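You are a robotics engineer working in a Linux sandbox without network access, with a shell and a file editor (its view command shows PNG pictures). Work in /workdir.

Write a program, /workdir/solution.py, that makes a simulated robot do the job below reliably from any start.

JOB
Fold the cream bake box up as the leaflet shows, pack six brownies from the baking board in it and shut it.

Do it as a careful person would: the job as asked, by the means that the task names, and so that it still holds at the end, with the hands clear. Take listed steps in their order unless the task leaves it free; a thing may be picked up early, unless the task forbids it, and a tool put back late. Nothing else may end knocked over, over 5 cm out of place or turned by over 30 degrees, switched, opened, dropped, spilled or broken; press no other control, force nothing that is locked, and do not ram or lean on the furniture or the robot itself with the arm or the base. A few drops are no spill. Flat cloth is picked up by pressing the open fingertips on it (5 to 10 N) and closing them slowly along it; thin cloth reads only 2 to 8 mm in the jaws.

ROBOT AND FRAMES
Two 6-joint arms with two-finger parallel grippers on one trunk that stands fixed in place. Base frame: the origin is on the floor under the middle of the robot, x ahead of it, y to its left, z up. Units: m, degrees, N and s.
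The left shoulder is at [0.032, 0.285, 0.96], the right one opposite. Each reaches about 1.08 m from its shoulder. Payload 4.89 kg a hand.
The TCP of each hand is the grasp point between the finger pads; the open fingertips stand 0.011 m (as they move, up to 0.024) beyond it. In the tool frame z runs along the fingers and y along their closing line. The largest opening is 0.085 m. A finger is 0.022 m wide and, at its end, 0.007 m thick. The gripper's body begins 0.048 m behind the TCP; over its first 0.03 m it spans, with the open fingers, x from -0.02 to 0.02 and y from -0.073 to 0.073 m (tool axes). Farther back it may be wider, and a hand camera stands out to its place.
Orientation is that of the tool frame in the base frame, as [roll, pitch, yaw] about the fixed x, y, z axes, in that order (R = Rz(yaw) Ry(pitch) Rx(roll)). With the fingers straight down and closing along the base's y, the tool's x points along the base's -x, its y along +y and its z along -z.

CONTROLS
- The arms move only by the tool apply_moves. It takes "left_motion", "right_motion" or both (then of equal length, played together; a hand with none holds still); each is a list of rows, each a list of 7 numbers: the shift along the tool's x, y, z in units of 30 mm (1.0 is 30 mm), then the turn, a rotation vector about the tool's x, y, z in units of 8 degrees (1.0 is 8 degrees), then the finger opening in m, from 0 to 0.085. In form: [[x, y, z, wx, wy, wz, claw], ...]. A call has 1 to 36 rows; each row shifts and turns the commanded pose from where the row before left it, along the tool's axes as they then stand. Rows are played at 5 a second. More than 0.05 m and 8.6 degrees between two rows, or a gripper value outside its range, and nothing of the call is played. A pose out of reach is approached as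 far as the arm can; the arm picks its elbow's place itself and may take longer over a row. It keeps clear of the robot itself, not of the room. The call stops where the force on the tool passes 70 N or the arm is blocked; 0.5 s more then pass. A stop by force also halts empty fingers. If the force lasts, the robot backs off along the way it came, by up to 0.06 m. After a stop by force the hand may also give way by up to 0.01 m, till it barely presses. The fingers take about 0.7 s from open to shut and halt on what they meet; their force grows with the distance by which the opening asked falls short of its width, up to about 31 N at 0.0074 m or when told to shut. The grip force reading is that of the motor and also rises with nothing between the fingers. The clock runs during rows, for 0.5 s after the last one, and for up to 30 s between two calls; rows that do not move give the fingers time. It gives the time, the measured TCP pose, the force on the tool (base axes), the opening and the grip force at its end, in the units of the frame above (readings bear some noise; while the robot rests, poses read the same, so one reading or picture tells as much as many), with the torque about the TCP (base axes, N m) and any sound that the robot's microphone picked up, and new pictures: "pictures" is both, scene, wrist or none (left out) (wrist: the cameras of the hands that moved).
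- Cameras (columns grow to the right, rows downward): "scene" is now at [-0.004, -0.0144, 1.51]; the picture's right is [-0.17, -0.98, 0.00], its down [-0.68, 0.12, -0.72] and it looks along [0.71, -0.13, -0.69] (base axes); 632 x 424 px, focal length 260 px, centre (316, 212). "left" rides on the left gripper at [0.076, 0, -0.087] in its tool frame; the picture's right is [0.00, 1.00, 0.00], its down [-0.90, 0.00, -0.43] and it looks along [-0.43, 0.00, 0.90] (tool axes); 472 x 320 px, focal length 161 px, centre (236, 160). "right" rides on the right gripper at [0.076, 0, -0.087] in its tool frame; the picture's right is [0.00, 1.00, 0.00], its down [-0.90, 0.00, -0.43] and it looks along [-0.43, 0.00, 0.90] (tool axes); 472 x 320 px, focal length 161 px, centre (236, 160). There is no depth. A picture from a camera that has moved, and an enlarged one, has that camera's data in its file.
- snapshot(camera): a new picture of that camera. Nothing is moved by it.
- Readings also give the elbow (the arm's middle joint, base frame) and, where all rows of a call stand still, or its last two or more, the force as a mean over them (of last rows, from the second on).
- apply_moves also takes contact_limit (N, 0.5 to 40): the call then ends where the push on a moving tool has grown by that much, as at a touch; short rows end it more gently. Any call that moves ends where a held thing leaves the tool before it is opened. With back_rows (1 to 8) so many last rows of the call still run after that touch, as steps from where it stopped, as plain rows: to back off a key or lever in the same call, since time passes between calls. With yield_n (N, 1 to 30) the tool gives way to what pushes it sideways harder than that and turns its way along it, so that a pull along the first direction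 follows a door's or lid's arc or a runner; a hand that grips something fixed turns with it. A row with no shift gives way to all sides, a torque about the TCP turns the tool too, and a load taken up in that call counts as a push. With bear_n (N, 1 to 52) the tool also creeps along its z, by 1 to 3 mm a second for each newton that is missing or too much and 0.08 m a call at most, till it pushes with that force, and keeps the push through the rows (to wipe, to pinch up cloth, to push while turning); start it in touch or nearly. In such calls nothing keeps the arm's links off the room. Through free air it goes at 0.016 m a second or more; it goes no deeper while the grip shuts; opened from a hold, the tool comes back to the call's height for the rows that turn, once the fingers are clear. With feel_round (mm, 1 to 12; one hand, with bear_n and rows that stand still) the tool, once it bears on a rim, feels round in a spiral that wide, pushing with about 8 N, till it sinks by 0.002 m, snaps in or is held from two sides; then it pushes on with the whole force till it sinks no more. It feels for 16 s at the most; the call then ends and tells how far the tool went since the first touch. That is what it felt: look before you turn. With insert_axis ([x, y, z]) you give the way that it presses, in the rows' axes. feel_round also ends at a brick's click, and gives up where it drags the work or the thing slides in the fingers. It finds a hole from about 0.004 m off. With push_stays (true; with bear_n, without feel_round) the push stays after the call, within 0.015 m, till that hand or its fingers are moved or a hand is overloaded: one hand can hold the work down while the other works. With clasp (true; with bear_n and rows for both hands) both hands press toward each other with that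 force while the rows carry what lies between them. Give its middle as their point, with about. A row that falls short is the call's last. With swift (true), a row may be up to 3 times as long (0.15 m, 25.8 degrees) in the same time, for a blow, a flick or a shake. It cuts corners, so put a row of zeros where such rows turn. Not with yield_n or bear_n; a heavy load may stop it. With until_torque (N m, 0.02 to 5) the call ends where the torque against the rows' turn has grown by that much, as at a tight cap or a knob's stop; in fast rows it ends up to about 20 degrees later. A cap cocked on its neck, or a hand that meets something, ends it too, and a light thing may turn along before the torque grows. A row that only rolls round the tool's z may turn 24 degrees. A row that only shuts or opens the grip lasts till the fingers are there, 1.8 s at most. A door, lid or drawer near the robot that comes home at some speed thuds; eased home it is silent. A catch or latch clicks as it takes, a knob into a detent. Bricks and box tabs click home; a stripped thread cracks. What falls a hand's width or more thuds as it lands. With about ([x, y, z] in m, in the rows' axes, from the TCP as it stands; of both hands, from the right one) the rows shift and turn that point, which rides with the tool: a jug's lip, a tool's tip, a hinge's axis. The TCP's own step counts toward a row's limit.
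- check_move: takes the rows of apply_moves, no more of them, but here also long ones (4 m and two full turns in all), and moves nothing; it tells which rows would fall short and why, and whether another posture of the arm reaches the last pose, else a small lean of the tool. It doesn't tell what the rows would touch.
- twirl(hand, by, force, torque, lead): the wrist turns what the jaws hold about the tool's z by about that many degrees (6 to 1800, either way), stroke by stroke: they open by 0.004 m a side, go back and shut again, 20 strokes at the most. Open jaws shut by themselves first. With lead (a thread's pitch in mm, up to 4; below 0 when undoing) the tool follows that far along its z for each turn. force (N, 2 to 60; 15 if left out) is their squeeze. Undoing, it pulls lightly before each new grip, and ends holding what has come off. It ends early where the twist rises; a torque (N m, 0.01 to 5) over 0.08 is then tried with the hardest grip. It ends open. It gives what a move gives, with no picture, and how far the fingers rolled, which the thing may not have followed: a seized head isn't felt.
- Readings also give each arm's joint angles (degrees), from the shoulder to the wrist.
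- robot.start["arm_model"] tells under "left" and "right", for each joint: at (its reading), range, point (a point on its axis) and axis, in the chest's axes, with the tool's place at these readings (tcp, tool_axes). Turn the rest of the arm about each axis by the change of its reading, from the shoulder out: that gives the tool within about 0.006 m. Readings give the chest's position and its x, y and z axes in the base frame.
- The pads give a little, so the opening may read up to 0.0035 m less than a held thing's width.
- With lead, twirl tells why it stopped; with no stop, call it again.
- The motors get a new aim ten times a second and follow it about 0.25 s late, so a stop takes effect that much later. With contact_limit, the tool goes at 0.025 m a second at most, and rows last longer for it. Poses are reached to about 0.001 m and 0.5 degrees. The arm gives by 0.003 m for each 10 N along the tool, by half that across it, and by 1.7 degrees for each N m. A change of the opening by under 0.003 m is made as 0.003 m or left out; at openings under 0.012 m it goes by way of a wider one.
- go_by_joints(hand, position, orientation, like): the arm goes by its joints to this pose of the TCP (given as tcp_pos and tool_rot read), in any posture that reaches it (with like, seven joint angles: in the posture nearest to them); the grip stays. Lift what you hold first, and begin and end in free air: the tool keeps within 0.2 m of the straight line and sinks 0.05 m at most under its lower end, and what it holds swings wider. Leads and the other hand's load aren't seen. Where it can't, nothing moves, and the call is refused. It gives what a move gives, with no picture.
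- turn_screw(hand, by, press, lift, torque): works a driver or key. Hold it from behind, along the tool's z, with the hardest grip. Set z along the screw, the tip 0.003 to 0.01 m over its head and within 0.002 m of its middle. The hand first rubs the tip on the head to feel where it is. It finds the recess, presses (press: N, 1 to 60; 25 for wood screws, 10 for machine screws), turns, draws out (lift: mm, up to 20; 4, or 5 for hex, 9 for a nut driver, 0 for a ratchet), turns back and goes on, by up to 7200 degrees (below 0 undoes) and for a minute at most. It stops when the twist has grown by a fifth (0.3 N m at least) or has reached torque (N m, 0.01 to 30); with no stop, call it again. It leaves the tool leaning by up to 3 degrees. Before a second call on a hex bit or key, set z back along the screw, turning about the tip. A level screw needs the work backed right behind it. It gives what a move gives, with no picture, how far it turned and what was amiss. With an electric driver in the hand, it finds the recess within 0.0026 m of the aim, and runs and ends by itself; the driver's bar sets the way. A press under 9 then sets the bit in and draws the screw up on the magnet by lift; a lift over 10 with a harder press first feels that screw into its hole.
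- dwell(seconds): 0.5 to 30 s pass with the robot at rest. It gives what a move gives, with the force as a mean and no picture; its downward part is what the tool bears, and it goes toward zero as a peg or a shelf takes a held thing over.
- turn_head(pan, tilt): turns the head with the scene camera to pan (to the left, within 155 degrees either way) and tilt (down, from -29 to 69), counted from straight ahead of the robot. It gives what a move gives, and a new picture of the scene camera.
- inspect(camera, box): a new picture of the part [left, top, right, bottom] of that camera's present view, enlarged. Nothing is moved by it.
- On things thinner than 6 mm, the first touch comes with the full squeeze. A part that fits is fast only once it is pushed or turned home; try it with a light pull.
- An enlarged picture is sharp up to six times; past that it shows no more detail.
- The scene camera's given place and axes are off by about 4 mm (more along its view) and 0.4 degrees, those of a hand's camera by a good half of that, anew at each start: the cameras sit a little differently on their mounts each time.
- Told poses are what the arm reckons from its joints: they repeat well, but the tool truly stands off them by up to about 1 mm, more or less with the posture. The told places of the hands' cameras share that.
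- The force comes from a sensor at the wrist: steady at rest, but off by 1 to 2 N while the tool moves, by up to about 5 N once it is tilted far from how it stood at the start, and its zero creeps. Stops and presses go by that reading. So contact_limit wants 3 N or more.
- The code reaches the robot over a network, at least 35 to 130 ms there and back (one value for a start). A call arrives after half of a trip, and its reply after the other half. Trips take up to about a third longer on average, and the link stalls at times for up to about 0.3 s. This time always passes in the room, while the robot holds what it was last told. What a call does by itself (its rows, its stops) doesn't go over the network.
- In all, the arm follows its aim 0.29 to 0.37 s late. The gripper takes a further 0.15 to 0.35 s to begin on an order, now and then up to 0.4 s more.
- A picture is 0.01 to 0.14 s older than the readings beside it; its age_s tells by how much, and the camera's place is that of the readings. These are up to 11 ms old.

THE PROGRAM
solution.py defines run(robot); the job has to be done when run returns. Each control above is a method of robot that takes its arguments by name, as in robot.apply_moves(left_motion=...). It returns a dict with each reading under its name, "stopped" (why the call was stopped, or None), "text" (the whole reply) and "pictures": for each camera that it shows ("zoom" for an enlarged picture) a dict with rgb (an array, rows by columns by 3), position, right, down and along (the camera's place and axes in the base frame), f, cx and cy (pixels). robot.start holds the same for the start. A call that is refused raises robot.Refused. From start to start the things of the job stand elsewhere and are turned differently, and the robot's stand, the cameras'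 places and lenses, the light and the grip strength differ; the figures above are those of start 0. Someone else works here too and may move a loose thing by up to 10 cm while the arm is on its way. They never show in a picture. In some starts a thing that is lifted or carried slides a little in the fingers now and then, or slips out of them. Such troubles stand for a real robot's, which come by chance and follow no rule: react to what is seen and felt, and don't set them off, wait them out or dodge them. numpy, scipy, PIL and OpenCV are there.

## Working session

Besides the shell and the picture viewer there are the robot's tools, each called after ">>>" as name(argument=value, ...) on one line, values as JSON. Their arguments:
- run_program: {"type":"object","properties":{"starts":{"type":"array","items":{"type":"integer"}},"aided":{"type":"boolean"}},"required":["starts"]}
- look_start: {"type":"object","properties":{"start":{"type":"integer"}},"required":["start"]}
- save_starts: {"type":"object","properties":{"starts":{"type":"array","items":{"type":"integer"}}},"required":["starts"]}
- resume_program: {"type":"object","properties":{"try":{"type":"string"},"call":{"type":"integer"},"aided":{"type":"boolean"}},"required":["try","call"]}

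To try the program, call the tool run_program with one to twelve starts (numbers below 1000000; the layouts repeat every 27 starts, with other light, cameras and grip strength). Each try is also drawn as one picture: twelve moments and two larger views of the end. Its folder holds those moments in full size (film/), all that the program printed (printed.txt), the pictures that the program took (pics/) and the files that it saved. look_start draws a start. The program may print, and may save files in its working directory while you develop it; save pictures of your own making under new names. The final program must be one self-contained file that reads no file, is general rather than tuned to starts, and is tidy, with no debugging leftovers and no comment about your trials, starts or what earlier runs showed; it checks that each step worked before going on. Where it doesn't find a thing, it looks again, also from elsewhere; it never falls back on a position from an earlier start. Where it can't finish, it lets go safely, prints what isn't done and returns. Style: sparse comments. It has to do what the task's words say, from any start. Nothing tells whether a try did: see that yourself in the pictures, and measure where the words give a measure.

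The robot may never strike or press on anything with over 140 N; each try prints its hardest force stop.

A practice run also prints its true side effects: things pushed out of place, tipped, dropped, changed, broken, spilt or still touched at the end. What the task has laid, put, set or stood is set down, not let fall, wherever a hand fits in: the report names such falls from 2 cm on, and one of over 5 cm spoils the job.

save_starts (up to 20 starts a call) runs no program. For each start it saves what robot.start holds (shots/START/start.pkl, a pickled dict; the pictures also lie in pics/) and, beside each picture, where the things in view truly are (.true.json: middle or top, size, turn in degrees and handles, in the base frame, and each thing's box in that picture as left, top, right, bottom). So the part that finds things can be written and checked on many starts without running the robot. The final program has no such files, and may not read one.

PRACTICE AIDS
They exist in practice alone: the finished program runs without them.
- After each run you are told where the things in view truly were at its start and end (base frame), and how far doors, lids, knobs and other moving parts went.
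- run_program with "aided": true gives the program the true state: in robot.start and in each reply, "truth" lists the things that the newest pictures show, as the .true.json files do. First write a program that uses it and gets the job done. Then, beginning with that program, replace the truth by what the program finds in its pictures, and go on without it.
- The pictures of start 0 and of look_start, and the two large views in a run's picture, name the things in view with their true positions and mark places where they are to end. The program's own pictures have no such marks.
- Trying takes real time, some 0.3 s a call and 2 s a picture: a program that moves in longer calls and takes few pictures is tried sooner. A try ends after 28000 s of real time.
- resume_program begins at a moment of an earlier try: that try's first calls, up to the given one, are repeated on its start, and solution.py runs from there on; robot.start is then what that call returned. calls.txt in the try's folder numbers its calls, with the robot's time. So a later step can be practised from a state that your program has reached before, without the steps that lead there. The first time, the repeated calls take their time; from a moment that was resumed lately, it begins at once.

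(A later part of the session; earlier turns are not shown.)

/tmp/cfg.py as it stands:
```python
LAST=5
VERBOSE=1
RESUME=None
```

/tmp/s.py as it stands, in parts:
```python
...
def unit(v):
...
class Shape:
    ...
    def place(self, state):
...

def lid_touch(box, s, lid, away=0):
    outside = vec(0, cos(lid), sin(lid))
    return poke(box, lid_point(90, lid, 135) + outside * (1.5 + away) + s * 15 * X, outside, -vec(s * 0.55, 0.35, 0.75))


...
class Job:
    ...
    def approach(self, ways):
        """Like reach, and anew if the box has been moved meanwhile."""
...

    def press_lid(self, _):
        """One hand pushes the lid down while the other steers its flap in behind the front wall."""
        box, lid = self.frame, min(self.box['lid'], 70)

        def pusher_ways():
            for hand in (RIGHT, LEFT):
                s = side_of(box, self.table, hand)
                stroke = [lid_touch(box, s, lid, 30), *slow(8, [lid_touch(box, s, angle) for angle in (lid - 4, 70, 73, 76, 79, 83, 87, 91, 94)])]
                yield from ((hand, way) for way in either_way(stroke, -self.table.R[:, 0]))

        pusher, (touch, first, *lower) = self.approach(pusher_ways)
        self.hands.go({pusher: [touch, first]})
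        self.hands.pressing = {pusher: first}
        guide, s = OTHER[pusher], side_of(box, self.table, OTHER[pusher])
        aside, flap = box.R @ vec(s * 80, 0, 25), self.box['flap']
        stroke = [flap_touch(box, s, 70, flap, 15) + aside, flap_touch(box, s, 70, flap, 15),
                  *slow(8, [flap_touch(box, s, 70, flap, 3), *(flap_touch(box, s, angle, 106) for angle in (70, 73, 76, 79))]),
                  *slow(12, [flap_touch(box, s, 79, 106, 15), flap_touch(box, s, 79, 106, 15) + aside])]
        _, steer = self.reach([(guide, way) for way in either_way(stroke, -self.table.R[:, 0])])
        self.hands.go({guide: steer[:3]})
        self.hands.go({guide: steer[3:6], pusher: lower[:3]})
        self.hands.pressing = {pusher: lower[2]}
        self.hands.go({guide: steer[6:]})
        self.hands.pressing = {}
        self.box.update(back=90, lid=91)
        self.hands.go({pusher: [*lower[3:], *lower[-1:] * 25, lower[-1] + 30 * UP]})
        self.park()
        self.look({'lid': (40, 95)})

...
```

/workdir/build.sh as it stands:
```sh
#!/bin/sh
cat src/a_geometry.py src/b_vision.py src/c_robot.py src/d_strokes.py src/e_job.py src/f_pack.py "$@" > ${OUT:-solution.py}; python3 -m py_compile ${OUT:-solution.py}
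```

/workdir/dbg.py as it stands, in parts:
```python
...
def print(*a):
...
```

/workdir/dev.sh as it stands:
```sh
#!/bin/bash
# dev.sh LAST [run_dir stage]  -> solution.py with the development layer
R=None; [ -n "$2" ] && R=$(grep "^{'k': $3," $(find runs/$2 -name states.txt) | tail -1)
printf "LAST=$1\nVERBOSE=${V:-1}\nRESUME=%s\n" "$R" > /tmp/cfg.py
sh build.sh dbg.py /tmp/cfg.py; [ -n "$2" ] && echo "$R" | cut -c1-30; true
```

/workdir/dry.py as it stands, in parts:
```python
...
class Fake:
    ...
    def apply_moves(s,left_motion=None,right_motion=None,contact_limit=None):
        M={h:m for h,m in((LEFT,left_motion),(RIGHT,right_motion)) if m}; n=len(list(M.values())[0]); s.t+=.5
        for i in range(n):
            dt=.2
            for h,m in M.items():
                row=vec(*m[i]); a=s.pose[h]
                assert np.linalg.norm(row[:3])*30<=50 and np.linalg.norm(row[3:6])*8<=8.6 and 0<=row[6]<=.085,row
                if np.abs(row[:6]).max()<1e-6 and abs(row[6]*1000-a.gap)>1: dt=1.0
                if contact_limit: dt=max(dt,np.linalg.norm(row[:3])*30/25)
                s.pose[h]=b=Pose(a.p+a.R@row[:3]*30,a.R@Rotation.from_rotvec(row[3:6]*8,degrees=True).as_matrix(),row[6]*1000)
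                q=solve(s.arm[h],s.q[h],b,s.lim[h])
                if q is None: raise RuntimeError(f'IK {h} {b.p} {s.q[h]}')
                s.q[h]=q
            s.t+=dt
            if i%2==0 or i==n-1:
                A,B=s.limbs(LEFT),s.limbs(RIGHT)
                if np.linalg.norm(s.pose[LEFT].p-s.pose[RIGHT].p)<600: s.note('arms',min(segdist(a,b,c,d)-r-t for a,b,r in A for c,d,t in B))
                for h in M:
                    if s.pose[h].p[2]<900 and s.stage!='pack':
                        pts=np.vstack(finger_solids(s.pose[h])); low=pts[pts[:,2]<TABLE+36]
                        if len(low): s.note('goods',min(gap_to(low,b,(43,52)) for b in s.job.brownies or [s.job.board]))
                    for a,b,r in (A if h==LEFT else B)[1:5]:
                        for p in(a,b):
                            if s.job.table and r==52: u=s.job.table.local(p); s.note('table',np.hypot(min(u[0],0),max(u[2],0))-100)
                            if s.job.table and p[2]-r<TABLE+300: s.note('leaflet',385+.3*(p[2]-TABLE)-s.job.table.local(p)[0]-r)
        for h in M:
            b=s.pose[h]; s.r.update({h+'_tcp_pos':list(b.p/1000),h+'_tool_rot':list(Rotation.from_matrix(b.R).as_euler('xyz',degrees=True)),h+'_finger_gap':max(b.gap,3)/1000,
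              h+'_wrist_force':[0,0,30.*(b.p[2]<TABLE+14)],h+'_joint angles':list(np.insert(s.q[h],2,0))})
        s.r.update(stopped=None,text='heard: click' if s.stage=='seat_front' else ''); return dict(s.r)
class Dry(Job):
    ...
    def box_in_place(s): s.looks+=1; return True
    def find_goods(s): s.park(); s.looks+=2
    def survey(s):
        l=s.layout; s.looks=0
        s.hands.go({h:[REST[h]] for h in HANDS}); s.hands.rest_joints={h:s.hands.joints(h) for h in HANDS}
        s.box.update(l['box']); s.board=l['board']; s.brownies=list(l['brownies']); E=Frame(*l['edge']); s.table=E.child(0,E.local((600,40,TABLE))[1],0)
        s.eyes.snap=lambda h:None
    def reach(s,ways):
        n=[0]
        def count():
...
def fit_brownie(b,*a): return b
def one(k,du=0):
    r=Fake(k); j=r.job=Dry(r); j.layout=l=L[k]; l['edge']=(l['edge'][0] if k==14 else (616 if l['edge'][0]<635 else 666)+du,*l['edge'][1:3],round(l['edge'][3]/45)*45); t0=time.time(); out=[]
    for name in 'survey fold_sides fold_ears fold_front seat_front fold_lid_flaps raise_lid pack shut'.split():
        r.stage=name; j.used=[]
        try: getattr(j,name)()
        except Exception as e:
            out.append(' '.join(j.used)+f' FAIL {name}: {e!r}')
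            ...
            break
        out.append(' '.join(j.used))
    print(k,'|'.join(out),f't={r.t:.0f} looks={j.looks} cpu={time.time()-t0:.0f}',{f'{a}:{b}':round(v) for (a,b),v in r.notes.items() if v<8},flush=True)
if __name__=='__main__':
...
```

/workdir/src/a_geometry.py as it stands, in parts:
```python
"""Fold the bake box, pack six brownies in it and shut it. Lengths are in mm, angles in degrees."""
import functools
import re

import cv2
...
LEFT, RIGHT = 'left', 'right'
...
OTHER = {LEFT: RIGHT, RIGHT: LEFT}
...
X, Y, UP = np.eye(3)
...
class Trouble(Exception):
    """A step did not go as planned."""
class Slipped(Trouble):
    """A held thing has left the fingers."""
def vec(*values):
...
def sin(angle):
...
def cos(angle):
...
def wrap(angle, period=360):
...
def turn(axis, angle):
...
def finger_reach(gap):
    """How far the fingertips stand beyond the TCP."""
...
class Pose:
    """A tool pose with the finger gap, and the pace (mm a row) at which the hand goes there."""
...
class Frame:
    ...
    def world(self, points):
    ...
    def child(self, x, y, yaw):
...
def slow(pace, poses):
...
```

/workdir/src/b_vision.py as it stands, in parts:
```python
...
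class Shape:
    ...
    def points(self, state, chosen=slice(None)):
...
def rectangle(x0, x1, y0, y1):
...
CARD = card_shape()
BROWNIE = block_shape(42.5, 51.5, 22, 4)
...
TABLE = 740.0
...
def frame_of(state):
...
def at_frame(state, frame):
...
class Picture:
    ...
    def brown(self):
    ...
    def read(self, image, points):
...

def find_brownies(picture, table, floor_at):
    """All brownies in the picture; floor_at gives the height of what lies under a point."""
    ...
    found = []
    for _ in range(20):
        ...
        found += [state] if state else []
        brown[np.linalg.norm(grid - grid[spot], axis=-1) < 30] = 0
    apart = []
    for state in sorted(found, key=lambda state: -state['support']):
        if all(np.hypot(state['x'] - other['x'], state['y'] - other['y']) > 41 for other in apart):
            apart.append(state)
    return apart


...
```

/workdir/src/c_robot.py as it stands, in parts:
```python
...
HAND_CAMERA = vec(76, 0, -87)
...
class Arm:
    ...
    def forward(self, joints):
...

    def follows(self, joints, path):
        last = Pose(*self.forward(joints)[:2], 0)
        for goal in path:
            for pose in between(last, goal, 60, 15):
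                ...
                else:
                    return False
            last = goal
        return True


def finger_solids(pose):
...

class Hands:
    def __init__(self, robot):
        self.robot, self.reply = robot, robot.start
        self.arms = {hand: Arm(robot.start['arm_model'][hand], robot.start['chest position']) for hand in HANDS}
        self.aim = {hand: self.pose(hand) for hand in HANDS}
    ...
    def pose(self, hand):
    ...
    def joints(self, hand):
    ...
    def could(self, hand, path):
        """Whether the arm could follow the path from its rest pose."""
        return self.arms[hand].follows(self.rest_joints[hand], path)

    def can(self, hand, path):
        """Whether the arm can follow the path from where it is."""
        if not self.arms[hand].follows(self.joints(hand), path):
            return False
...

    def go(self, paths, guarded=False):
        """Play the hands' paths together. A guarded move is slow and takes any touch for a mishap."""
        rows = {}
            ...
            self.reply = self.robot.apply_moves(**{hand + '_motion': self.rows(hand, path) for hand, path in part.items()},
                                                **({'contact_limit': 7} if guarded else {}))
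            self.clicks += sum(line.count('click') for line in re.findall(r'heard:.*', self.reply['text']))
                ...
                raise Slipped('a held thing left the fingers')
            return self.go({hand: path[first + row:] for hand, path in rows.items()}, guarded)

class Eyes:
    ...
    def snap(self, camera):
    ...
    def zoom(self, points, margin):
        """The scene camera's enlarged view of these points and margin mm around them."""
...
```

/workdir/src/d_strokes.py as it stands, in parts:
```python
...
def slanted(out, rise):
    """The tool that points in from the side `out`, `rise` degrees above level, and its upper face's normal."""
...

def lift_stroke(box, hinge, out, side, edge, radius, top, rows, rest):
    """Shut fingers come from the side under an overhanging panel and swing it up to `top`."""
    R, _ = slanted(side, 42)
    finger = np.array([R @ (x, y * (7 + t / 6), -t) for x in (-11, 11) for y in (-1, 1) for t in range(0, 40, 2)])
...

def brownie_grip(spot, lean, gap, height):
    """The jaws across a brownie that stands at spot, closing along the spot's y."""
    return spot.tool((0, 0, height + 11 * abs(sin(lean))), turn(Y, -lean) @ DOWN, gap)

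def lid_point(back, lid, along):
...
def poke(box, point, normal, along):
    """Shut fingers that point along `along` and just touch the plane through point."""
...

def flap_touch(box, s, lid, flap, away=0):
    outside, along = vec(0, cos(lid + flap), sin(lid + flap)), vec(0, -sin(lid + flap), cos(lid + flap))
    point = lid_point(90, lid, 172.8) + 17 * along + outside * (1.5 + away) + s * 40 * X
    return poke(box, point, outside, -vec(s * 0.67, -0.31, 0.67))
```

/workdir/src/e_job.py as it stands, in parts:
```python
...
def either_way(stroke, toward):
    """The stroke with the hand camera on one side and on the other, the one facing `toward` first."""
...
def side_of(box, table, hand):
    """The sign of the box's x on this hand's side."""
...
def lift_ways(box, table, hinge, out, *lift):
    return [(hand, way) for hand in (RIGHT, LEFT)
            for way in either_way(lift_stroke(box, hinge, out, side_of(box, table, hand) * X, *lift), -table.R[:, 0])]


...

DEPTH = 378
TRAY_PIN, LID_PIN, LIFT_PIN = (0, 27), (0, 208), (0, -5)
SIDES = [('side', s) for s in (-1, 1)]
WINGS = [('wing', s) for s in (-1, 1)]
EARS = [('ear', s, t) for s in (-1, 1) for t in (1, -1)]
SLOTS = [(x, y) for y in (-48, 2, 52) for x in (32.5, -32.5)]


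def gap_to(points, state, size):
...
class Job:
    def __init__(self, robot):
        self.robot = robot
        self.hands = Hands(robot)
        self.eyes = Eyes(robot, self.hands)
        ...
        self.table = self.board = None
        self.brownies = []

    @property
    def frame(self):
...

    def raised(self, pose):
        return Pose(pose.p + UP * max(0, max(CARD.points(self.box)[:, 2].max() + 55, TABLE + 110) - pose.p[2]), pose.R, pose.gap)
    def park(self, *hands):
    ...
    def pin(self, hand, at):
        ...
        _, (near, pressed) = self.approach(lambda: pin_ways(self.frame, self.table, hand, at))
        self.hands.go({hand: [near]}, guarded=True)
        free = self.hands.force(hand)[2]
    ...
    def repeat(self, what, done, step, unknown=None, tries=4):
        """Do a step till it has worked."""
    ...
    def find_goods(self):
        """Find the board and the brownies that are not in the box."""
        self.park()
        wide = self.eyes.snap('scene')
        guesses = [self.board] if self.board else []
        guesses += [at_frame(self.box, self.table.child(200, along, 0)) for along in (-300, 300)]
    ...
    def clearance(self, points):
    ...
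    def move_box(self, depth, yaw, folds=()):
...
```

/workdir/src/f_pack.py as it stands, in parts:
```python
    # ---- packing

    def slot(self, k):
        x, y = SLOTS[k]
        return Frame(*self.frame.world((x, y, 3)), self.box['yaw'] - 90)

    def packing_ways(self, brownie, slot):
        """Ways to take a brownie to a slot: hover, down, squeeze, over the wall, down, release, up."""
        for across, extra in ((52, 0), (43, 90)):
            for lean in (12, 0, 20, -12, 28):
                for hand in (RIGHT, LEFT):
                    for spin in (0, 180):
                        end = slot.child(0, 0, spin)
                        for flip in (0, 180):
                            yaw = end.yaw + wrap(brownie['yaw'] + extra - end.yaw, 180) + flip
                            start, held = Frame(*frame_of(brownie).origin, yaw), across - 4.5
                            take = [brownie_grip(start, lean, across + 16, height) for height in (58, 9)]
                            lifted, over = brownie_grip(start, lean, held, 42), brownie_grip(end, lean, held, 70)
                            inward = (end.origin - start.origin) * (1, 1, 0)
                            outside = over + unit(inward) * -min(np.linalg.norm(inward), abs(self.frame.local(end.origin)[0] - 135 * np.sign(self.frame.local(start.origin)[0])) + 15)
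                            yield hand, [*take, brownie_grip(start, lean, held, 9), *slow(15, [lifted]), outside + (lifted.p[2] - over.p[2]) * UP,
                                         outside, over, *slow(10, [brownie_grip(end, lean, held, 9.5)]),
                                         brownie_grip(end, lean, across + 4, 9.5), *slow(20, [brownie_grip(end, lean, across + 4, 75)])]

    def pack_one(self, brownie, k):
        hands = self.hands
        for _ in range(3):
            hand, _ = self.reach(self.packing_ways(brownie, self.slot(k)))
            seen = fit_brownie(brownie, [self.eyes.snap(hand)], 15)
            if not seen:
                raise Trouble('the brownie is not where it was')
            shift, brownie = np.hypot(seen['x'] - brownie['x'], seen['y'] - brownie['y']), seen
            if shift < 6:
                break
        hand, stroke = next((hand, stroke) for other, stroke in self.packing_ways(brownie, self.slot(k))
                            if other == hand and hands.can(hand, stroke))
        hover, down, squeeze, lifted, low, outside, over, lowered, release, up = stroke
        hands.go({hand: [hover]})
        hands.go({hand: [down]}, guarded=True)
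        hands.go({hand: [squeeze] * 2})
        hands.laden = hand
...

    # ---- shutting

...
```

```bash
cd /workdir; python3 - <<'E'
import re
def sub(f,a,b,n=1):
    s=open(f).read(); assert a in s,(f,a); open(f,'w').write(s.replace(a,b) if n==0 else s.replace(a,b,n))
C='src/c_robot.py'
sub(C,'''    def follows(self, joints, path):
        last = Pose(*self.forward(joints)[:2], 0)
''','''    def follows(self, joints, path, clear):
        """Whether the arm can follow the path, with its wrist joints only in places that are clear."""
        last, wrists = Pose(*self.forward(joints)[:2], 0), []
''')
sub(C,'''                    return False
            last = goal
        return True
''','''                    return False
                wrists += list(points[3:5])
            last = goal
        return clear(np.array(wrists))
''')
sub(C,'''class Hands:
    def __init__(self, robot):
        self.robot, self.reply = robot, robot.start
''','''def hand_gap(pose, points):
    """Roughly how far the points keep from the gripper and its camera."""
    local = (points - pose.p) @ pose.R
    back, levels = finger_reach(pose.gap) - local[:, 2], (0, 37, 38, 51, 87)
    width = np.interp(back, levels, (11, 11, 20, 20, 20))
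    thickness = np.interp(back, levels, vec(7, 13, 18, 32, 61) + pose.gap / 2 * vec(1, 1, 1, 0.85, 0.3))
    gripper = np.max([np.abs(local[:, 0]) - width, np.abs(local[:, 1]) - thickness, -back], axis=0)
    return min(gripper.min(), np.linalg.norm(local - HAND_CAMERA, axis=1).min() - 28)


class Hands:
    def __init__(self, robot, clear):
        self.robot, self.reply, self.clear = robot, robot.start, clear
''')
sub(C,'follows(self.rest_joints[hand], path)','follows(self.rest_joints[hand], path, self.clear)')
sub(C,'follows(self.joints(hand), path)','follows(self.joints(hand), path, self.clear)')
sub(C,'''    def go(self, paths, guarded=False):
        """Play the hands' paths together. A guarded move is slow and takes any touch for a mishap."""''','''    def go(self, paths, guard=None):
        """Play the hands' paths together. A guarded move is slow and takes a touch of `guard` newtons for a mishap."""''')
sub(C,"{'contact_limit': 7} if guarded else {}","{'contact_limit': guard} if guard else {}")
sub(C,"rows.items()}, guarded)","rows.items()}, guard)")
E_='src/e_job.py'
sub(E_,'guarded=True','guard=7',0)
sub(E_,'Hands(robot)','Hands(robot, self.clears)')
sub(E_,'''    def raised(self, pose):''','''    def clears(self, wrists):
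        """Whether an arm's wrist joints keep clear of the table and of what lies on it."""
        if not self.board:
            return wrists[:, 2].min() > TABLE + 120
        depth, _, height = self.table.local(wrists).T
        low = wrists[height < 115]
        return np.hypot(np.minimum(depth, 0), height).min() > 79 and (not len(low) or self.clearance(low) > 70)

    def raised(self, pose):''')
sub(E_,'''    return [(hand, way) for hand in (RIGHT, LEFT)
            for way in either_way(lift_stroke(box, hinge, out, side_of(box, table, hand) * X, *lift), -table.R[:, 0])]
''','''    return [(hand, way) for rise in (42, 54) for hand in (RIGHT, LEFT)
            for way in either_way(lift_stroke(box, hinge, out, side_of(box, table, hand) * X, rise, *lift), -table.R[:, 0])]
''')
sub(E_,"SLOTS = [(x, y) for y in (-48, 2, 52) for x in (32.5, -32.5)]\n","")
sub(E_,"        self.brownies = []\n","        self.brownies, self.packed = [], []\n")
sub(E_,'''        """Find the board and the brownies that are not in the box."""
        self.park()
        wide = self.eyes.snap('scene')
''','''        """Find the board and the brownies on it and around it."""
        self.park()
        wide = self.eyes.snap('scene')
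''')
D='src/d_strokes.py'
sub(D,'def lift_stroke(box, hinge, out, side, edge,','def lift_stroke(box, hinge, out, side, rise, edge,')
sub(D,'R, _ = slanted(side, 42)','R, _ = slanted(side, rise)')
s=open('src/f_pack.py').read()
a=s.index('    # ---- packing'); b=s.index('    # ---- shutting')
new='''    # ---- packing

    def find_packed(self):
        """Find the brownies in the box and beside it."""
        tray = self.frame.world([(x, y, 0) for x, y in rectangle(-90, 90, -90, 90)])
        found = find_brownies(self.eyes.zoom(tray, 90), self.table, self.floor_at)
        self.packed = [state for state in found if state['z'] == TABLE + 3]
        self.brownies = distinct(self.brownies + [state for state in found if state['z'] != TABLE + 3])

    def slots(self, across, others):
        """Free places on the box's floor for a brownie that is held across this width, the farthest from the lid first."""
        size, column = vec(95 - across, across), across / 2 + 6.5
        taken = np.vstack([BROWNIE.points(state) for state in others] + [self.frame.world([(0, 200, 0)])])
        slots = []
        for x in (column, -column, 0):
            for room in (6.5, 4):
                places = [self.frame.child(x, y, -90) for y in np.arange(room - 83 + size[0] / 2, 87 - room - size[0] / 2, 1)]
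                free = [place for place in places if gap_to(taken, at_frame(self.box, place), size) >= room]
                if free:
                    slots.append(Frame(*free[0].origin[:2], TABLE + 3, free[0].yaw))
                    break
        return sorted(slots, key=lambda slot: (abs(self.frame.local(slot.origin)[0]) < 1, self.frame.local(slot.origin)[1] // 20))

    def ferry(self, start, end, lean, across):
        """The poses that carry a brownie: low over the table, higher only where the box's wall is near."""
        poses, swing = [], end.yaw - start.yaw
        for t in np.linspace(0, 1, 2 + int(max(np.linalg.norm(end.origin - start.origin) / 25, abs(swing) / 8))):
            x, y, _ = start.origin + (end.origin - start.origin) * t
            near = gap_to(vec(x, y, 0), self.box, (176, 186)) < 75
            poses.append(brownie_grip(Frame(x, y, TABLE + (62 if near else 42), start.yaw + swing * t), lean, across - SQUEEZE))
        return poses

    def packing_way(self, brownie):
        """The hand, the grip's frames on the brownie and in the box, its lean and its width; None if there is no way."""
        others = [state for state in self.brownies + self.packed if state is not brownie]
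        things = np.vstack([CARD.points(self.box), *map(BROWNIE.points, others)])
        for across, extra in ((52, 0), (43, 90)):
            slots = self.slots(across, others)
            for slot, lean, hand, spin, flip in itertools.product(slots, (12, 0, 20, 27), (RIGHT, LEFT), (0, 180), (0, -1, 1)):
                end, lean = slot.child(0, 0, spin), lean * cos(spin)
                start = Frame(*frame_of(brownie).origin, end.yaw + wrap(brownie['yaw'] + extra - end.yaw, 180) + 180 * flip)
                take, put = brownie_grip(start, lean, across + 14), brownie_grip(end, lean, across + 4)
                if (abs(start.yaw - end.yaw) < 200 and min(hand_gap(take, things), hand_gap(put, things)) > 0.5
                        and self.hands.could(hand, [self.raised(take), take, *self.ferry(start, end, lean, across), put])):
                    return hand, start, end, lean, across

    def hover_over(self, brownie):
        """Bring a hand over the brownie and look closely; returns the way to pack it."""
        for _ in range(3):
            way = self.packing_way(brownie)
            if not way:
                raise Trouble('there is no way to take a brownie into the box')
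            hand, start, end, lean, across = way
            self.park(OTHER[hand])
            self.reach([(hand, [brownie_grip(start, lean, across + 14) + 50 * UP])])
            seen = fit_brownie(brownie, [self.eyes.snap(hand)], 15)
            if not seen:
                raise Trouble('the brownie is not where it was')
            shift, swing = np.hypot(seen['x'] - brownie['x'], seen['y'] - brownie['y']), wrap(seen['yaw'] - brownie['yaw'], 180)
            brownie.update(seen)
            if shift < 7 and abs(swing) < 12:
                return hand, Frame(*frame_of(seen).origin, start.yaw + swing), end, lean, across
        raise Trouble('the brownie does not stay in place')

    def set_down(self, hand, spot, lean, across):
        """Lower the held brownie onto the spot, and let go."""
        hands, down = self.hands, brownie_grip(spot, lean, across - SQUEEZE) + 0.5 * UP
        try:
            hands.go({hand: slow(10, [down])}, guard=4)
        except Trouble:
            if hands.pose(hand).p[2] > down.p[2] + 10:
                raise
        hands.laden = None
        release = brownie_grip(spot, lean, across + 4) + (hands.aim[hand].p - down.p)
        hands.go({hand: [release, release, *slow(15, [release + 62 * UP])]})

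    def pack_one(self, brownie):
        hands = self.hands
        hand, start, end, lean, across = self.hover_over(brownie)
        take, path = brownie_grip(start, lean, across + 14), self.ferry(start, end, lean, across)
        hands.go({hand: [take + 28 * UP]})
        hands.go({hand: [take]}, guard=4)
        hands.go({hand: [brownie_grip(start, lean, across - SQUEEZE)] * 2})
        hands.laden = hand
        try:
            hands.go({hand: [*slow(12, path[:1]), *slow(30, path[1:])]})
            guess = {'x': end.origin[0], 'y': end.origin[1], 'z': TABLE + 62, 'yaw': end.yaw + 90 * (across < 50)}
            held = fit_brownie(guess, [self.eyes.snap(hand)], 12)
            if not held:
                raise Slipped('the brownie is not in the fingers')
            if not self.box_in_place():
                raise Trouble('the box has been moved')
            spot = end.child(-end.local(frame_of(held).origin)[0], 0, 0)
            hands.go({hand: [path[-1] + (spot.origin - end.origin)]})
            self.set_down(hand, spot, lean, across)
        except Trouble as trouble:
            if not isinstance(trouble, Slipped):
                hands.go({hand: slow(30, path[::-1])})
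                self.set_down(hand, start, lean, across)
            raise

    def pack(self):
        def all_packed():
            self.find_goods()
            self.find_packed()
            return len(self.packed) >= 6

        def step(_):
            if not self.brownies:
                raise Trouble('no more brownies are to be seen')
            self.pack_one(max(self.brownies, key=lambda state: np.hypot(state['x'], state['y'] + 420)))

        self.move_box(125, 90)
        self.repeat('packing', all_packed, step, tries=14)

'''
open('src/f_pack.py','w').write(s[:a]+new+s[b:])
sub(D,'''def brownie_grip(spot, lean, gap, height):''','''def brownie_grip(spot, lean, gap):''')
sub(D,"(0, 0, height + 11 * abs(sin(lean))), turn(Y, -lean)","(0, 0, 9 + 6 * abs(sin(lean))), turn(Y, -lean)")
sub(E_,"DEPTH = 378\n","DEPTH = 378\nSQUEEZE = 4.5\n")
sub('src/a_geometry.py','import functools\n','import functools\nimport itertools\n')
B='src/b_vision.py'
sub(B,'''        brown[np.linalg.norm(grid - grid[spot], axis=-1) < 30] = 0
    apart = []
    for state in sorted(found, key=lambda state: -state['support']):
        if all(np.hypot(state['x'] - other['x'], state['y'] - other['y']) > 41 for other in apart):
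            apart.append(state)
    return apart
''','''        brown[np.linalg.norm(grid - grid[spot], axis=-1) < 30] = 0
    return distinct(found)
''')
sub(B,'''def find_brownies(''','''def distinct(brownies):
    kept = []
    for state in sorted(brownies, key=lambda state: -state['support']):
        if all(np.hypot(state['x'] - other['x'], state['y'] - other['y']) > 41 for other in kept):
            kept.append(state)
    return kept


def find_brownies(''')
sub('dry.py',"    def find_goods(s): s.park(); s.looks+=2\n","""    def find_goods(s): s.park(); s.looks+=2
    def find_packed(s): pass
    def pack_one(s,b):
        w=s.packing_way(b)
        if not w: raise RuntimeError(f"no way for {b['x']:.0f},{b['y']:.0f},{b['yaw']:.0f} packed {len(s.packed)}")
        n=len(s.used); super().pack_one(b); e=s.frame.local(w[2].origin); s.used[n:]=[f'{w[0][0]}{w[3]:.0f}'+'*'*(w[4]<50)+f'({e[0]:.0f},{e[1]:.0f})']
        s.brownies.remove(b); s.packed.append({**at_frame(b,w[2].child(0,0,90*(w[4]<50))),'z':TABLE+3})
""")
sub('dry.py',"s.brownies=list(l['brownies'])","s.brownies=[dict(b) for b in l['brownies']]")
sub('dry.py',"np.hypot(min(u[0],0),max(u[2],0))-100)","np.hypot(min(u[0],0),max(u[2],0))-70)")
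sub('dry.py',"{f'{a}:{b}':round(v) for (a,b),v in r.notes.items() if v<8}","' '.join(f'{a[-5:]}:{b}{v:.0f}' for (a,b),v in r.notes.items() if v<(-15 if b in('arms','leaflet') else 8))")
E
export OMP_NUM_THREADS=1; time python3 dry.py 14 2 17 15 | cut -c1-700
```

```text
2 |l r l @0 l l r|r l l l r r|r r r|@0 l r1|@0 l2 l r r r l|l r|@0 l2 r12(33,-55) r12(-32,-55) r12(32,-5) r12(-32,-5) r12(32,45) r12(-32,45)|l r r l t=601 looks=71 cpu=5 e_lid:table7
14 |l r3 l @200 l l r|r3 l l l r r|r3 l l1 l1|@180 l r|@160 l r3 l l r r3 l|r l|@160 l r12(32,-55) FAIL pack: RuntimeError('IK right [728.2 184.  939.3] [ 36.8  69.8  15.6  87.1 101.9  81.6]') t=463 looks=54 cpu=5 sides:leaflet-33 e_lid:table7 e_lid:leaflet-49
shutting the lid: the place is out of reach; trying again
shutting the lid: the place is out of reach; trying again
shutting the lid: the place is out of reach; trying again
shutting the lid: the place is out of reach; trying again
17 |l r1 l @120 l1 l r|r l l l r r|r r r|@60 l r1|@60 l2 l r r r l|l r|@40 l2 r20*(28,-50) r12*(-28,-50) r12(32,4) r12(-32,4) r12(32,54) r12(-32,54)|l r r r r r FAIL shut: Trouble('shutting the lid did not work') t=634 looks=77 cpu=8 e_lid:table7
15 |l r l @0 l l r|r l l l r r|r r r|@0 l r1|@0 l2 l r r r l|l r|@0 l2 r20*(28,-50) r20*(-28,-50) r-27(-0,4) r12*(28,56) r12(-32,54) FAIL pack: RuntimeError('no way for 850,-237,106 packed 5') t=536 looks=64 cpu=10 e_lid:table7
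real	0m16.505s
user	0m26.624s
sys	0m0.263s
```

```bash
cd /workdir; cat > ed.py <<'E'
def sub(f,a,b,n=1):
    f=f if '.' in f else [p for p in __import__('glob').glob('src/*.py') if p[4]==f][0]
    s=open(f).read(); assert a in s,(f,a); open(f,'w').write(s.replace(a,b) if n==0 else s.replace(a,b,n))
def cut(f,a,b,new):
    f=f if '.' in f else [p for p in __import__('glob').glob('src/*.py') if p[4]==f][0]
    s=open(f).read(); i=s.index(a); j=s.index(b,i) if b else len(s); open(f,'w').write(s[:i]+new+s[j:])
E
python3 - <<'E'
from ed import *
cut('f','    def slots(','    def ferry(','''    def slots(self, across, others):
        """The next free place in each half of the box for a brownie that is held across this width."""
        box, length, slots = self.frame, 95 - across, []
        taken = np.vstack([*map(BROWNIE.points, others), box.world([(0, 200, 0)])])
        for s in (1, -1):
            later = max(0, 2 - sum(s * box.local(frame_of(state).origin)[0] > 0 for state in others if state['z'] == TABLE + 3))
            places = ((y, box.child(s * (across / 2 + 6.5), y + length / 2, -90), room) for room in range(9, 3, -1)
                      for y in range(room - 83, 88 - room - length - later * (43 + room)))
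            slots += itertools.islice(((y, place) for y, place, room in places
                                       if gap_to(taken, at_frame(self.box, place), (length, across)) >= room), 1)
        return [Frame(*place.origin[:2], TABLE + 3, place.yaw) for _, place in sorted(slots, key=lambda slot: slot[0])]

''')
sub('f','''*self.ferry(start, end, lean, across), put])):''','''*self.ferry(start, end, lean, across), put,
                                                    self.raised(put)])):''')
sub('d','def flap_touch(box, s, lid, flap, away=0):','def flap_touch(box, s, lean, lid, flap, away=0):')
sub('d','-vec(s * 0.67, -0.31, 0.67))','-vec(s * 0.67, -lean, 0.67))')
cut('f',"        aside, flap = box.R","        self.hands.go({guide: steer[:3]})",'''        _, steer = self.reach((guide, way) for lean in (0.3, 0.15)
                              for way in either_way(steer_stroke(box, s, lean, self.box['flap']), -self.table.R[:, 0]))
''')
s=open('src/d_strokes.py').read()
i=s.index('def flap_touch')
s=s[:i]+'''def steer_stroke(box, s, lean, flap):
    """Shut fingertips bend the lid's flap inward and follow it down to the front wall."""
    def at(lid, angle, away=0):
        outside, along = vec(0, cos(lid + angle), sin(lid + angle)), vec(0, -sin(lid + angle), cos(lid + angle))
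        point = lid_point(90, lid, 172.8) + 17 * along + outside * (1.5 + away) + s * 40 * X
        return poke(box, point, outside, -vec(s * 0.67, -lean, 0.67))

    aside = box.R @ vec(s * 80, 0, 25)
    return [at(70, flap, 15) + aside, at(70, flap, 15), *slow(8, [at(70, flap, 3), *(at(lid, 106) for lid in (70, 73, 76, 79))]),
            *slow(12, [at(79, 106, 15), at(79, 106, 15) + aside])]


'''
open('src/d_strokes.py','w').write(s)
E
export OMP_NUM_THREADS=1; time python3 dry.py 2>&1 | sed 's/|l r l @[0-9]* l l r|r l l l r r|r r r|/ ok /; s/ looks=[0-9]*//; s/ e_lid:table7//' | cut -c1-330
```

```text
0  ok @0 l r1|@0 l2 l r r r l|l r|@0 l2 r12(33,-52) r12(-32,-53) r12(32,-0) r12(-32,-1) r12(32,52) r12(-32,51)|l r r l t=608 cpu=6
1  ok @40 l r1|@40 l2 l r r r l|l r|@40 l2 r20*(28,-49) r12(-32,-53) r12(-32,-1) r12(32,7) r12(-32,51) r12(32,58)|l r r l2 t=609 cpu=7
2  ok @0 l r1|@0 l2 l r r r l|l r|@0 l2 r12(33,-52) r12(-32,-53) r12(32,-0) r12(-32,-1) r12(32,52) r12(-32,51)|l r r l t=601 cpu=5
3 |l r l @140 l1 l r|r l l l r r|r r r|@60 l r1|@60 l l r r r l|l r|@60 l r12(33,-52) r12(-32,-53) r12(32,-0) r12(-32,-1) r12(32,52) r12(-33,51)|l r r l t=609 cpu=7
4 |l r l @20 l1 l r|r l l l r r|r r r|@0 l r1|@0 l17 l r r r l|l r|@0 l2 r12(33,-52) r12(-32,-53) r12(32,-0) r12(-32,-1) r12(32,52) r12(-32,51)|l r r l2 t=608 cpu=5
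6 |l r l @60 l1 l r|r l l l r r|r r r|@0 l r1|@0 l2 l r r r l|l r|@0 l2 r12(33,-52) r12(-32,-53) r12(32,-0) r12(-32,-1) r12(32,52) r12(-32,51)|l r r l t=603 cpu=5
5 |l l r @40 l l r|r l l l r r|r r r|@0 l r1|@0 l2 l r r r l|l r|@0 l2 FAIL pack: RuntimeError('no way for 966,-137,-6 packed 0') t=415 cpu=6
8 |l l r1 @100 l l r|r l l l r r|r r r|@20 l r1|@20 l l r r r l|l r|@20 l2 r12(33,-52) r12(-32,-53) r12(32,-0) r12(-32,-1) r12(32,52) r12(-32,51)|l r r l t=601 cpu=5
7  ok @0 l r1|@0 l2 l r r r l|l r|@0 l2 r12*(28,-49) r12*(-28,-49) r12(32,7) r12(-32,6) r12(32,58) r12(-32,57)|l r r l t=601 cpu=6
9  ok @0 l r1|@0 l2 l r r r l|l r|@0 l2 r12(33,-52) r12(-32,-53) r12(32,-0) r12(-32,-1) r12(32,52) r12(-32,51)|l r r l t=604 cpu=6
10  ok @20 l r1|@20 l17 l r r r l|l r|@20 l2 FAIL pack: RuntimeError('no way for 974,-117,-4 packed 0') t=420 cpu=5
11 |l r l @180 l1 l r|r l l l r r|r r r|@100 l r1|@80 l l r r r l|l r|@80 l r12(33,-52) r12(-32,-53) r12(32,-0) r12(-32,-1) r12(32,52) r12(-33,51)|l r r l t=614 cpu=5
12 |l r1 l @140 l1 l r|r l l l r r|r r r|@120 l r1|@100 l l r r r l|l r|@100 l r12(-32,-53) l12(33,-52) r12(32,-0) r12(-32,-1) r12(32,52) r12(-33,51)|l r r l t=615 cpu=6
13 |l l r @140 l l r|r l l l r r|r r r|@100 l r1|@100 l l r r r l|l r|@100 l r12(-32,-53) l12(33,-52) r12(32,-0) r12(-32,-1) r12(32,52) r12(-33,51)|l r r l t=607 cpu=5
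shutting the lid: the place is out of reach; trying again
shutting the lid: the place is out of reach; trying again
shutting the lid: the place is out of reach; trying again
shutting the lid: the place is out of reach; trying again
14 |l r3 l @200 l l r|r3 l l l r r|r3 l l1 l1|@180 l r|@160 l r3 l l r r3 l|r l|@160 l l12(33,-53) r12(-32,-53) l12(32,-0) r12(-32,-1) l12(33,52) r12(-33,52)|l r r r r r FAIL shut: Trouble('shutting the lid did not work') t=657 cpu=8 sides:leaflet-33 e_lid:leaflet-49
16 |l r l @140 l1 l r|r l l l r r|r r r|@80 l r1|@60 l l r r r l|l r|@60 l r12(33,-52) r12(-32,-53) r12(32,-0) r12(-32,-1) r12(32,52) r12(-33,51)|l r r l t=613 cpu=5
15  ok @0 l r1|@0 l2 l r r r l|l r|@0 l2 r20*(28,-49) r20*(-28,-49) r12*(28,8) r12*(-28,8) r0(32,61) r0(-32,60)|l r r l t=608 cpu=10
17 |l r1 l @120 l1 l r|r l l l r r|r r r|@60 l r1|@60 l2 l r r r l|l r|@40 l2 r20*(28,-49) r12*(-28,-49) r12(32,7) r12(-32,6) r12(32,58) r12(-32,57)|l r r l2 t=610 cpu=8
18 |l r l @80 l1 l r|r l l l r r|r r r|@0 l r1|@0 l2 l r r r l|l r|@0 l2 r12(33,-52) r12(-32,-53) r12(32,-0) r12(-32,-1) r12(32,52) r12(-32,51)|l r r l t=604 cpu=8
20 |l l r @120 l l r|r l l l r r|r r r|@80 l r1|@80 l l r r r l|l r|@60 l r12(33,-52) r12(-32,-53) r12(32,-0) r12(-32,-1) r12(32,52) r12(-33,51)|l r r l t=605 cpu=5
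19  ok @0 l r1|@0 l2 l r r r l|l r|@0 l2 r12(33,-52) r12(-32,-53) r12(32,-0) r12(-32,-1) r12(32,52) r12(-32,51)|l r r l t=599 cpu=5
21 |l r l @40 l1 l r|r l l l r r|r r r|@0 l r1|@0 l2 l r r r l|l r|@0 l2 r12(33,-52) r12(-32,-53) r12(32,-0) r12(-32,-1) r12(32,52) r12(-32,51)|l r r l t=604 cpu=5
22 |l r l @60 l1 l r|r l l l r r|r r r|@0 l r1|@0 l17 l r r r l|l r|@0 l2 r12(33,-52) r12(-32,-53) r12(32,-0) r12(-32,-1) r12(32,52) r12(-32,51)|l r r l2 t=607 cpu=6
23  ok @0 l r1|@0 l2 l r r r l|l r|@0 l2 r12(33,-52) r12(-32,-53) r12(32,-0) r12(-32,-1) r12(32,52) r12(-32,51)|l r r l t=605 cpu=5
24  ok @0 l r1|@0 l17 l r r r l|l r|@0 l2 r12(33,-52) r12(-32,-53) r12(32,-0) r12(-32,-1) r12(32,52) r12(-32,51)|l r r l2 t=609 cpu=6
25 |l r l @20 l1 l r|r l l l r r|r r r|@0 l r1|@0 l2 l r r r l|l r|@0 l2 r20*(28,-49) r12(-32,-53) r12(-32,-1) r12(32,7) r12(-32,51) r12(32,58)|l r r l t=606 cpu=6
26 |l r l @180 l1 l r|r l l l r r|r r r|@80 l r1|@80 l l r r r l|l r|@80 l r12*(28,-49) r12(-32,-53) r12(-32,-1) r12(32,7) r12(-33,51) r12(32,58)|l r r l t=616 cpu=6
real	1m21.975s
user	2m20.573s
sys	0m0.211s
```

```bash
cd /workdir; cat > /tmp/q.py <<'E'
import dry,numpy as np
from dry import *
def po(s,b):
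    others=[x for x in s.brownies if x is not b]; things=np.vstack([CARD.points(s.box),*map(BROWNIE.points,others)])
    print([ (round(x['x']),round(x['y']),round(x['yaw'])) for x in s.brownies])
    for across,extra in((52,0),):
        slot=s.slots(across,others)[0]
        for lean in(12,20,27):
          for spin in(0,180):
            end=slot.child(0,0,spin); l=lean*cos(spin); start=Frame(*frame_of(b).origin,end.yaw+wrap(b['yaw']+extra-end.yaw,180))
            take,put=brownie_grip(start,l,across+14),brownie_grip(end,l,across+4)
            print(lean,spin,round(hand_gap(take,things),1),round(hand_gap(put,things),1),[s.hands.could(RIGHT,[p]) for p in(s.raised(take),take,put,s.raised(put))],s.raised(take).p)
    raise SystemExit
Dry.pack_one=po
one(5)
E
OMP_NUM_THREADS=1 python3 /tmp/q.py | cut -c1-200
```

```text
[(891, -125, -9), (952, -219, -11), (966, -137, -6), (864, -288, -10), (939, -301, -14), (877, -207, -9)]
12 0 13.1 2.0 [False, True, True, True] [ 962.4 -136.6  939.3]
12 180 13.1 2.0 [False, True, False, False] [ 962.4 -136.6  939.3]
20 0 12.8 -0.5 [True, True, True, True] [ 960.  -136.4  939.3]
20 180 12.8 -0.5 [True, True, False, False] [ 960.  -136.4  939.3]
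27 0 12.6 -3.1 [True, True, True, True] [ 958.1 -136.2  939.3]
27 180 12.6 -3.1 [True, True, False, False] [ 958.1 -136.2  939.3]
```

```bash
cd /workdir; python3 - <<'E'
from ed import *
sub('d',"(0, 0, 9 + 6 * abs(sin(lean))), turn(Y, -lean)","(8 * sin(lean), 0, 9 + 10 * abs(sin(lean))), turn(Y, -lean)")
cut('f',"                if (abs(start.yaw - end.yaw) < 200","    def hover_over",'''                if abs(start.yaw - end.yaw) < 200 and min(hand_gap(take, things), hand_gap(put, things)) > 0.5:
                    path = [*self.descent(take), take, *self.ferry(start, end, lean, across), put, self.raised(put)]
                    if self.hands.could(hand, path):
                        return hand, start, end, lean, across

''')
sub('f',"    def ferry(","""    def descent(self, take):
        return [self.raised(take + unit(take.p * (1, 1, 0)) * -60), take + 50 * UP]

    def ferry(""")
sub('f',"""            self.reach([(hand, [brownie_grip(start, lean, across + 14) + 50 * UP])])
""","""            _, hover = self.reach([(hand, self.descent(brownie_grip(start, lean, across + 14)))])
            self.hands.go({hand: hover})
""")
cut('f',"    def press_lid","        self.hands.go({guide: steer[:3]})",'''    def press_lid(self, _):
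        """One hand pushes the lid down while the other steers its flap in behind the front wall."""
        def steer_ways(hand):
            s = side_of(self.frame, self.table, hand)
            return [(hand, way) for lean in (0.3, 0.15)
                    for way in either_way(steer_stroke(self.frame, s, lean, self.box['flap']), -self.table.R[:, 0])]

        def push_ways():
            return [(hand, way) for hand in (RIGHT, LEFT) if any(self.hands.could(*way) for way in steer_ways(OTHER[hand]))
                    for way in either_way(push_stroke(self.frame, side_of(self.frame, self.table, hand), min(self.box['lid'], 70)),
                                          -self.table.R[:, 0])]

        pusher, (touch, first, *lower) = self.approach(push_ways)
        self.hands.go({pusher: [touch, first]})
        self.hands.pressing = {pusher: first}
        guide, steer = self.reach(steer_ways(OTHER[pusher]))
''')
cut('d','def lid_touch','def steer_stroke','''def push_stroke(box, s, lid):
    """Shut fingertips push the lid down from this angle till it is home."""
    def at(angle, away=0):
        outside = vec(0, cos(angle), sin(angle))
        return poke(box, lid_point(90, angle, 135) + outside * (1.5 + away) + s * 15 * X, outside, -vec(s * 0.55, 0.35, 0.75))

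    return [at(lid, 30), *slow(8, map(at, (lid - 4, 70, 73, 76, 79, 83, 87, 91, 94)))]


''')
E
export OMP_NUM_THREADS=1; time python3 dry.py 5 10 14 15 2>&1 | sed 's/|l r l @[0-9]* l l r|r l l l r r|r r r|/ ok /; s/ looks=[0-9]*//; s/ e_lid:table7//' | cut -c1-330; V=1 bash dev.sh 9 032_start2 5
```

```text
5 |l l r @40 l l r|r l l l r r|r r r|@0 l r1|@0 l2 l r r r l|l r|@0 l2 r12(33,-52) r12(-32,-53) r12(32,-0) r12(-32,-1) r12(32,52) r12(-32,51)|l r r l t=604 cpu=5
10  ok @20 l r1|@20 l17 l r r r l|l r|@20 l2 FAIL pack: RuntimeError('no way for 974,-117,-4 packed 0') t=420 cpu=5
14 |l r3 l @200 l l r|r3 l l l r r|r3 l l1 l1|@180 l r|@160 l r3 l l r r3 l|r l|@160 l l12(33,-53) r12(-32,-53) l12(32,-0) r12(-32,-1) l12(33,52) r12(-33,52)|l r l r t=633 cpu=8 sides:leaflet-33 e_lid:leaflet-49 shut:leaflet-34
15  ok @0 l r1|@0 l2 l r r r l|l r|@0 l2 r20*(28,-49) r20*(-28,-49) r12(32,7) r12(-32,6) r12(32,58) r12(-32,57)|l r r l t=611 cpu=8
{'k': 5, 'n': 165, 'box': {'x'
real	0m14.790s
user	0m23.285s
sys	0m0.184s
```

>>> resume_program(try="032_start2", call=165, aided=true)

```text
start 2: the program ran to its end; ended at 663 s after 109 calls; force stops 1, the hardest at 70 N; side effects: none; picture: runs/033_start2/film.png
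truly, at the start (base frame, m): cream bake box middle [0.767, 0.048, 0.741], turned -14.0 degrees; brownie middle [0.909, -0.24, 0.761], turned 155.0 degrees; cream bake box inside top [0.768, 0.05, 0.743], turned -14.0 degrees; brownie middle [0.874, -0.315, 0.761], turned 155.0 degrees; brownie middle [0.77, -0.359, 0.761], turned 158.0 degrees; brownie middle [0.839, -0.39, 0.761], turned 155.0 degrees; brownie middle [0.805, -0.283, 0.761], turned 153.0 degrees; brownie middle [0.839, -0.208, 0.761], turned 151.0 degrees; cream bake box left side middle [0.659, 0.075, 0.741], turned to 0.0 degrees (shut 90.0, open 0.0); cream bake box left back ear middle [0.687, 0.189, 0.741], turned to 0.0 degrees (shut 90.0, open 0.0); cream bake box back wall middle [0.796, 0.162, 0.741], turned to -0.0 degrees (shut 90.0, open 0.0); cream bake box left front ear middle [0.63, -0.039, 0.741], turned to -0.0 degrees (shut 90.0, open 0.0); cream bake box left lid wing middle [0.725, 0.299, 0.741], turned to 0.0 degrees (shut 90.0, open 0.0); cream bake box lid middle [0.823, 0.271, 0.741], turned to 0.0 degrees (shut 90.0, open 0.0); cream bake box front wall middle [0.739, -0.065, 0.741], turned to -0.0 degrees (shut 90.0, open 0.0); cream bake box wall top middle [0.732, -0.093, 0.741], turned to -0.0 degrees (shut 90.0, open 0.0)
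truly, at the end (base frame, m): cream bake box middle [0.901, 0.047, 0.741], turned 90.0 degrees; brownie middle [0.909, -0.24, 0.761], turned 155.0 degrees; cream bake box inside top [0.9, 0.047, 0.743], turned 90.0 degrees; brownie middle [0.874, -0.315, 0.761], turned 155.0 degrees; brownie middle [0.77, -0.359, 0.761], turned 158.0 degrees; brownie middle [0.839, -0.39, 0.761], turned 155.0 degrees; brownie middle [0.805, -0.283, 0.761], turned 153.0 degrees; brownie middle [0.839, -0.208, 0.761], turned 151.0 degrees
truly, parts that move: cream bake box left side turns from 90 (shut) to 0 (open) degrees: 0 at the start, 0 to 151.5 on the way, 89.5 at the end; cream bake box left back ear turns from 90 (shut) to 0 (open) degrees: 0 at the start, -46.1 to 89 on the way, 88.3 at the end; cream bake box back wall turns from 90 (shut) to 0 (open) degrees: -0 at the start, -0.2 to -0 on the way, -0 at the end; cream bake box left front ear turns from 90 (shut) to 0 (open) degrees: -0 at the start, -46.2 to 99.3 on the way, 89.6 at the end; cream bake box left lid wing turns from 90 (shut) to 0 (open) degrees: 0 at the start, 0 to 42.4 on the way, 33.1 at the end; cream bake box lid turns from 90 (shut) to 0 (open) degrees: 0 at the start, 0 to 0 on the way, 0 at the end; cream bake box front wall turns from 90 (shut) to 0 (open) degrees: -0 at the start, -0.1 to 90.8 on the way, 89.5 at the end; cream bake box wall top turns from 90 (shut) to 0 (open) degrees: -0 at the start, -0 to 97.7 on the way, 92.5 at the end
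```

```bash
cd /workdir; cat > lg.sh <<'E'
#!/bin/bash
# lg.sh run_dir : log without the settled hinges
sed -E 's/ e[LR][fb]=(8[5-9]|9[0-4])(\/(8[5-9]|9[0-4]))?//g; s/ s[LR]=(8[6-9]|9[0-4])(\/(8[6-9]|9[0-4]))?//g; s/stopped in row/row/; s/; the commanded pose is now the measured one//' runs/$1/log.txt | cut -c1-${W:-230}
E
bash lg.sh 033_start2
```

```text
== 5 fold_lid_flaps #166 t=0 real=651
  #173 t=402 here e=(1.2,1.0,0.0) sup=0.98/169 d=1.3
  #179 t=417 look  sup=0.81/202
  #183 t=423 here e=(2.4,-1.0,0.0) sup=0.79/170 d=0.2
   #185 force {'l': [-6, 0, 32]}
  #186 t=429 here e=(2.1,-0.6,-0.1) sup=0.77/176 d=0.5
  #192 t=449 look e=(2.2,-1.1,0.1) sup=0.77/207 flap=89/88
  #197 t=462 look e=(2.2,-1.1,0.0) sup=0.78/207 flap=89/88 wL=40/40
   #198 ! row 2 (left hand): left
  #203 t=475 here e=(2.4,-0.8,0.1) sup=0.89/187 d=2.4
   #205 force {'r': [-5, 0, 30]}
  #206 t=481 here e=(3.0,-1.1,0.2) sup=0.81/193 d=2.1
  #211 t=495 look e=(3.0,-1.0,0.1) sup=0.79/192 flap=89/88 wL=39/40 wR=40/39
== 6 raise_lid #211 t=495 real=814
   #212 ! row 2 (right hand): left
  #217 t=509 here e=(2.5,-1.0,0.1) sup=0.85/206 d=0.8
   #219 force {'l': [-6, 1, 27]}
  #220 t=514 here e=(2.5,-0.9,0.1) sup=0.87/194 d=0.8
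   #223 ! the left forearm leant on something, up to 9 N | {'l': [9.0, 65.2, 0.0, 49.2, 119.1, 64.9, 100.7], 'r': [5.9, 35.4, 0.0, 87.6, 131.2, 42.6, 11.3]}
   #224 ! the left forearm leant on something, up to 7 N | {'l': [9.0, 64.9, 0.0, 50.2, 121.0, 65.4, 100.6], 'r': [7.8, 40.1, 0.0, 116.1, 167.4, 42.8, 14.1]}
   #224 force {'r': [-13, -1, 7]}
  #227 t=542 look e=(1.7,-0.4,0.0) sup=0.68/136 back=10 lid=-1 flap=90 wL=39 wR=38
   #228 ! row 2 (left hand): left
  #233 t=555 here e=(1.9,-0.5,-0.3) sup=0.76/210 d=4.5
   #235 force {'l': [-4, 0, 23]}
  #236 t=560 here e=(2.0,-0.4,-0.2) sup=0.76/211 d=4.5
   #240 force {'r': [-17, -2, 9]}
  #243 t=588 look e=(2.3,-0.5,-0.2) sup=0.66/138 back=12 lid=-1 flap=91 wL=37 wR=38
   #244 ! row 2 (left hand): left
  #249 t=600 here e=(1.9,-0.6,-0.2) sup=0.75/203 d=3.6
   #251 force {'l': [-6, 1, 22]}
  #252 t=606 here e=(2.2,-0.3,-0.1) sup=0.75/197 d=3.3
   #256 force {'r': [-18, -2, 10]}
  #259 t=633 look e=(2.7,-0.6,0.1) sup=0.70/135 back=14 lid=-2 flap=91 wL=36 wR=36
   #260 ! row 2 (left hand): left
  #265 t=646 here e=(3.0,-0.7,0.4) sup=0.74/202 d=3.5
   #267 force {'l': [-5, 0, 25]}
  #268 t=651 here e=(2.5,-0.6,0.2) sup=0.76/193 d=4.0
   #270 ! row 18 (right hand): the force on the tool passed its limit at 70 N (the readings are from after the stop)
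   #270 force {'r': [-1, -1, 6]}
raising the lid: row 18 (right hand): the force on the tool passed its limit at 70 N (the readings are from after the stop); trying again
  #274 t=663 look  sup=0.66/230 back=13 lid=-1 flap=94 wL=34 wR=35
STOP raise_lid Trouble('raising the lid did not work')
== end #274 t=663 real=1136
```

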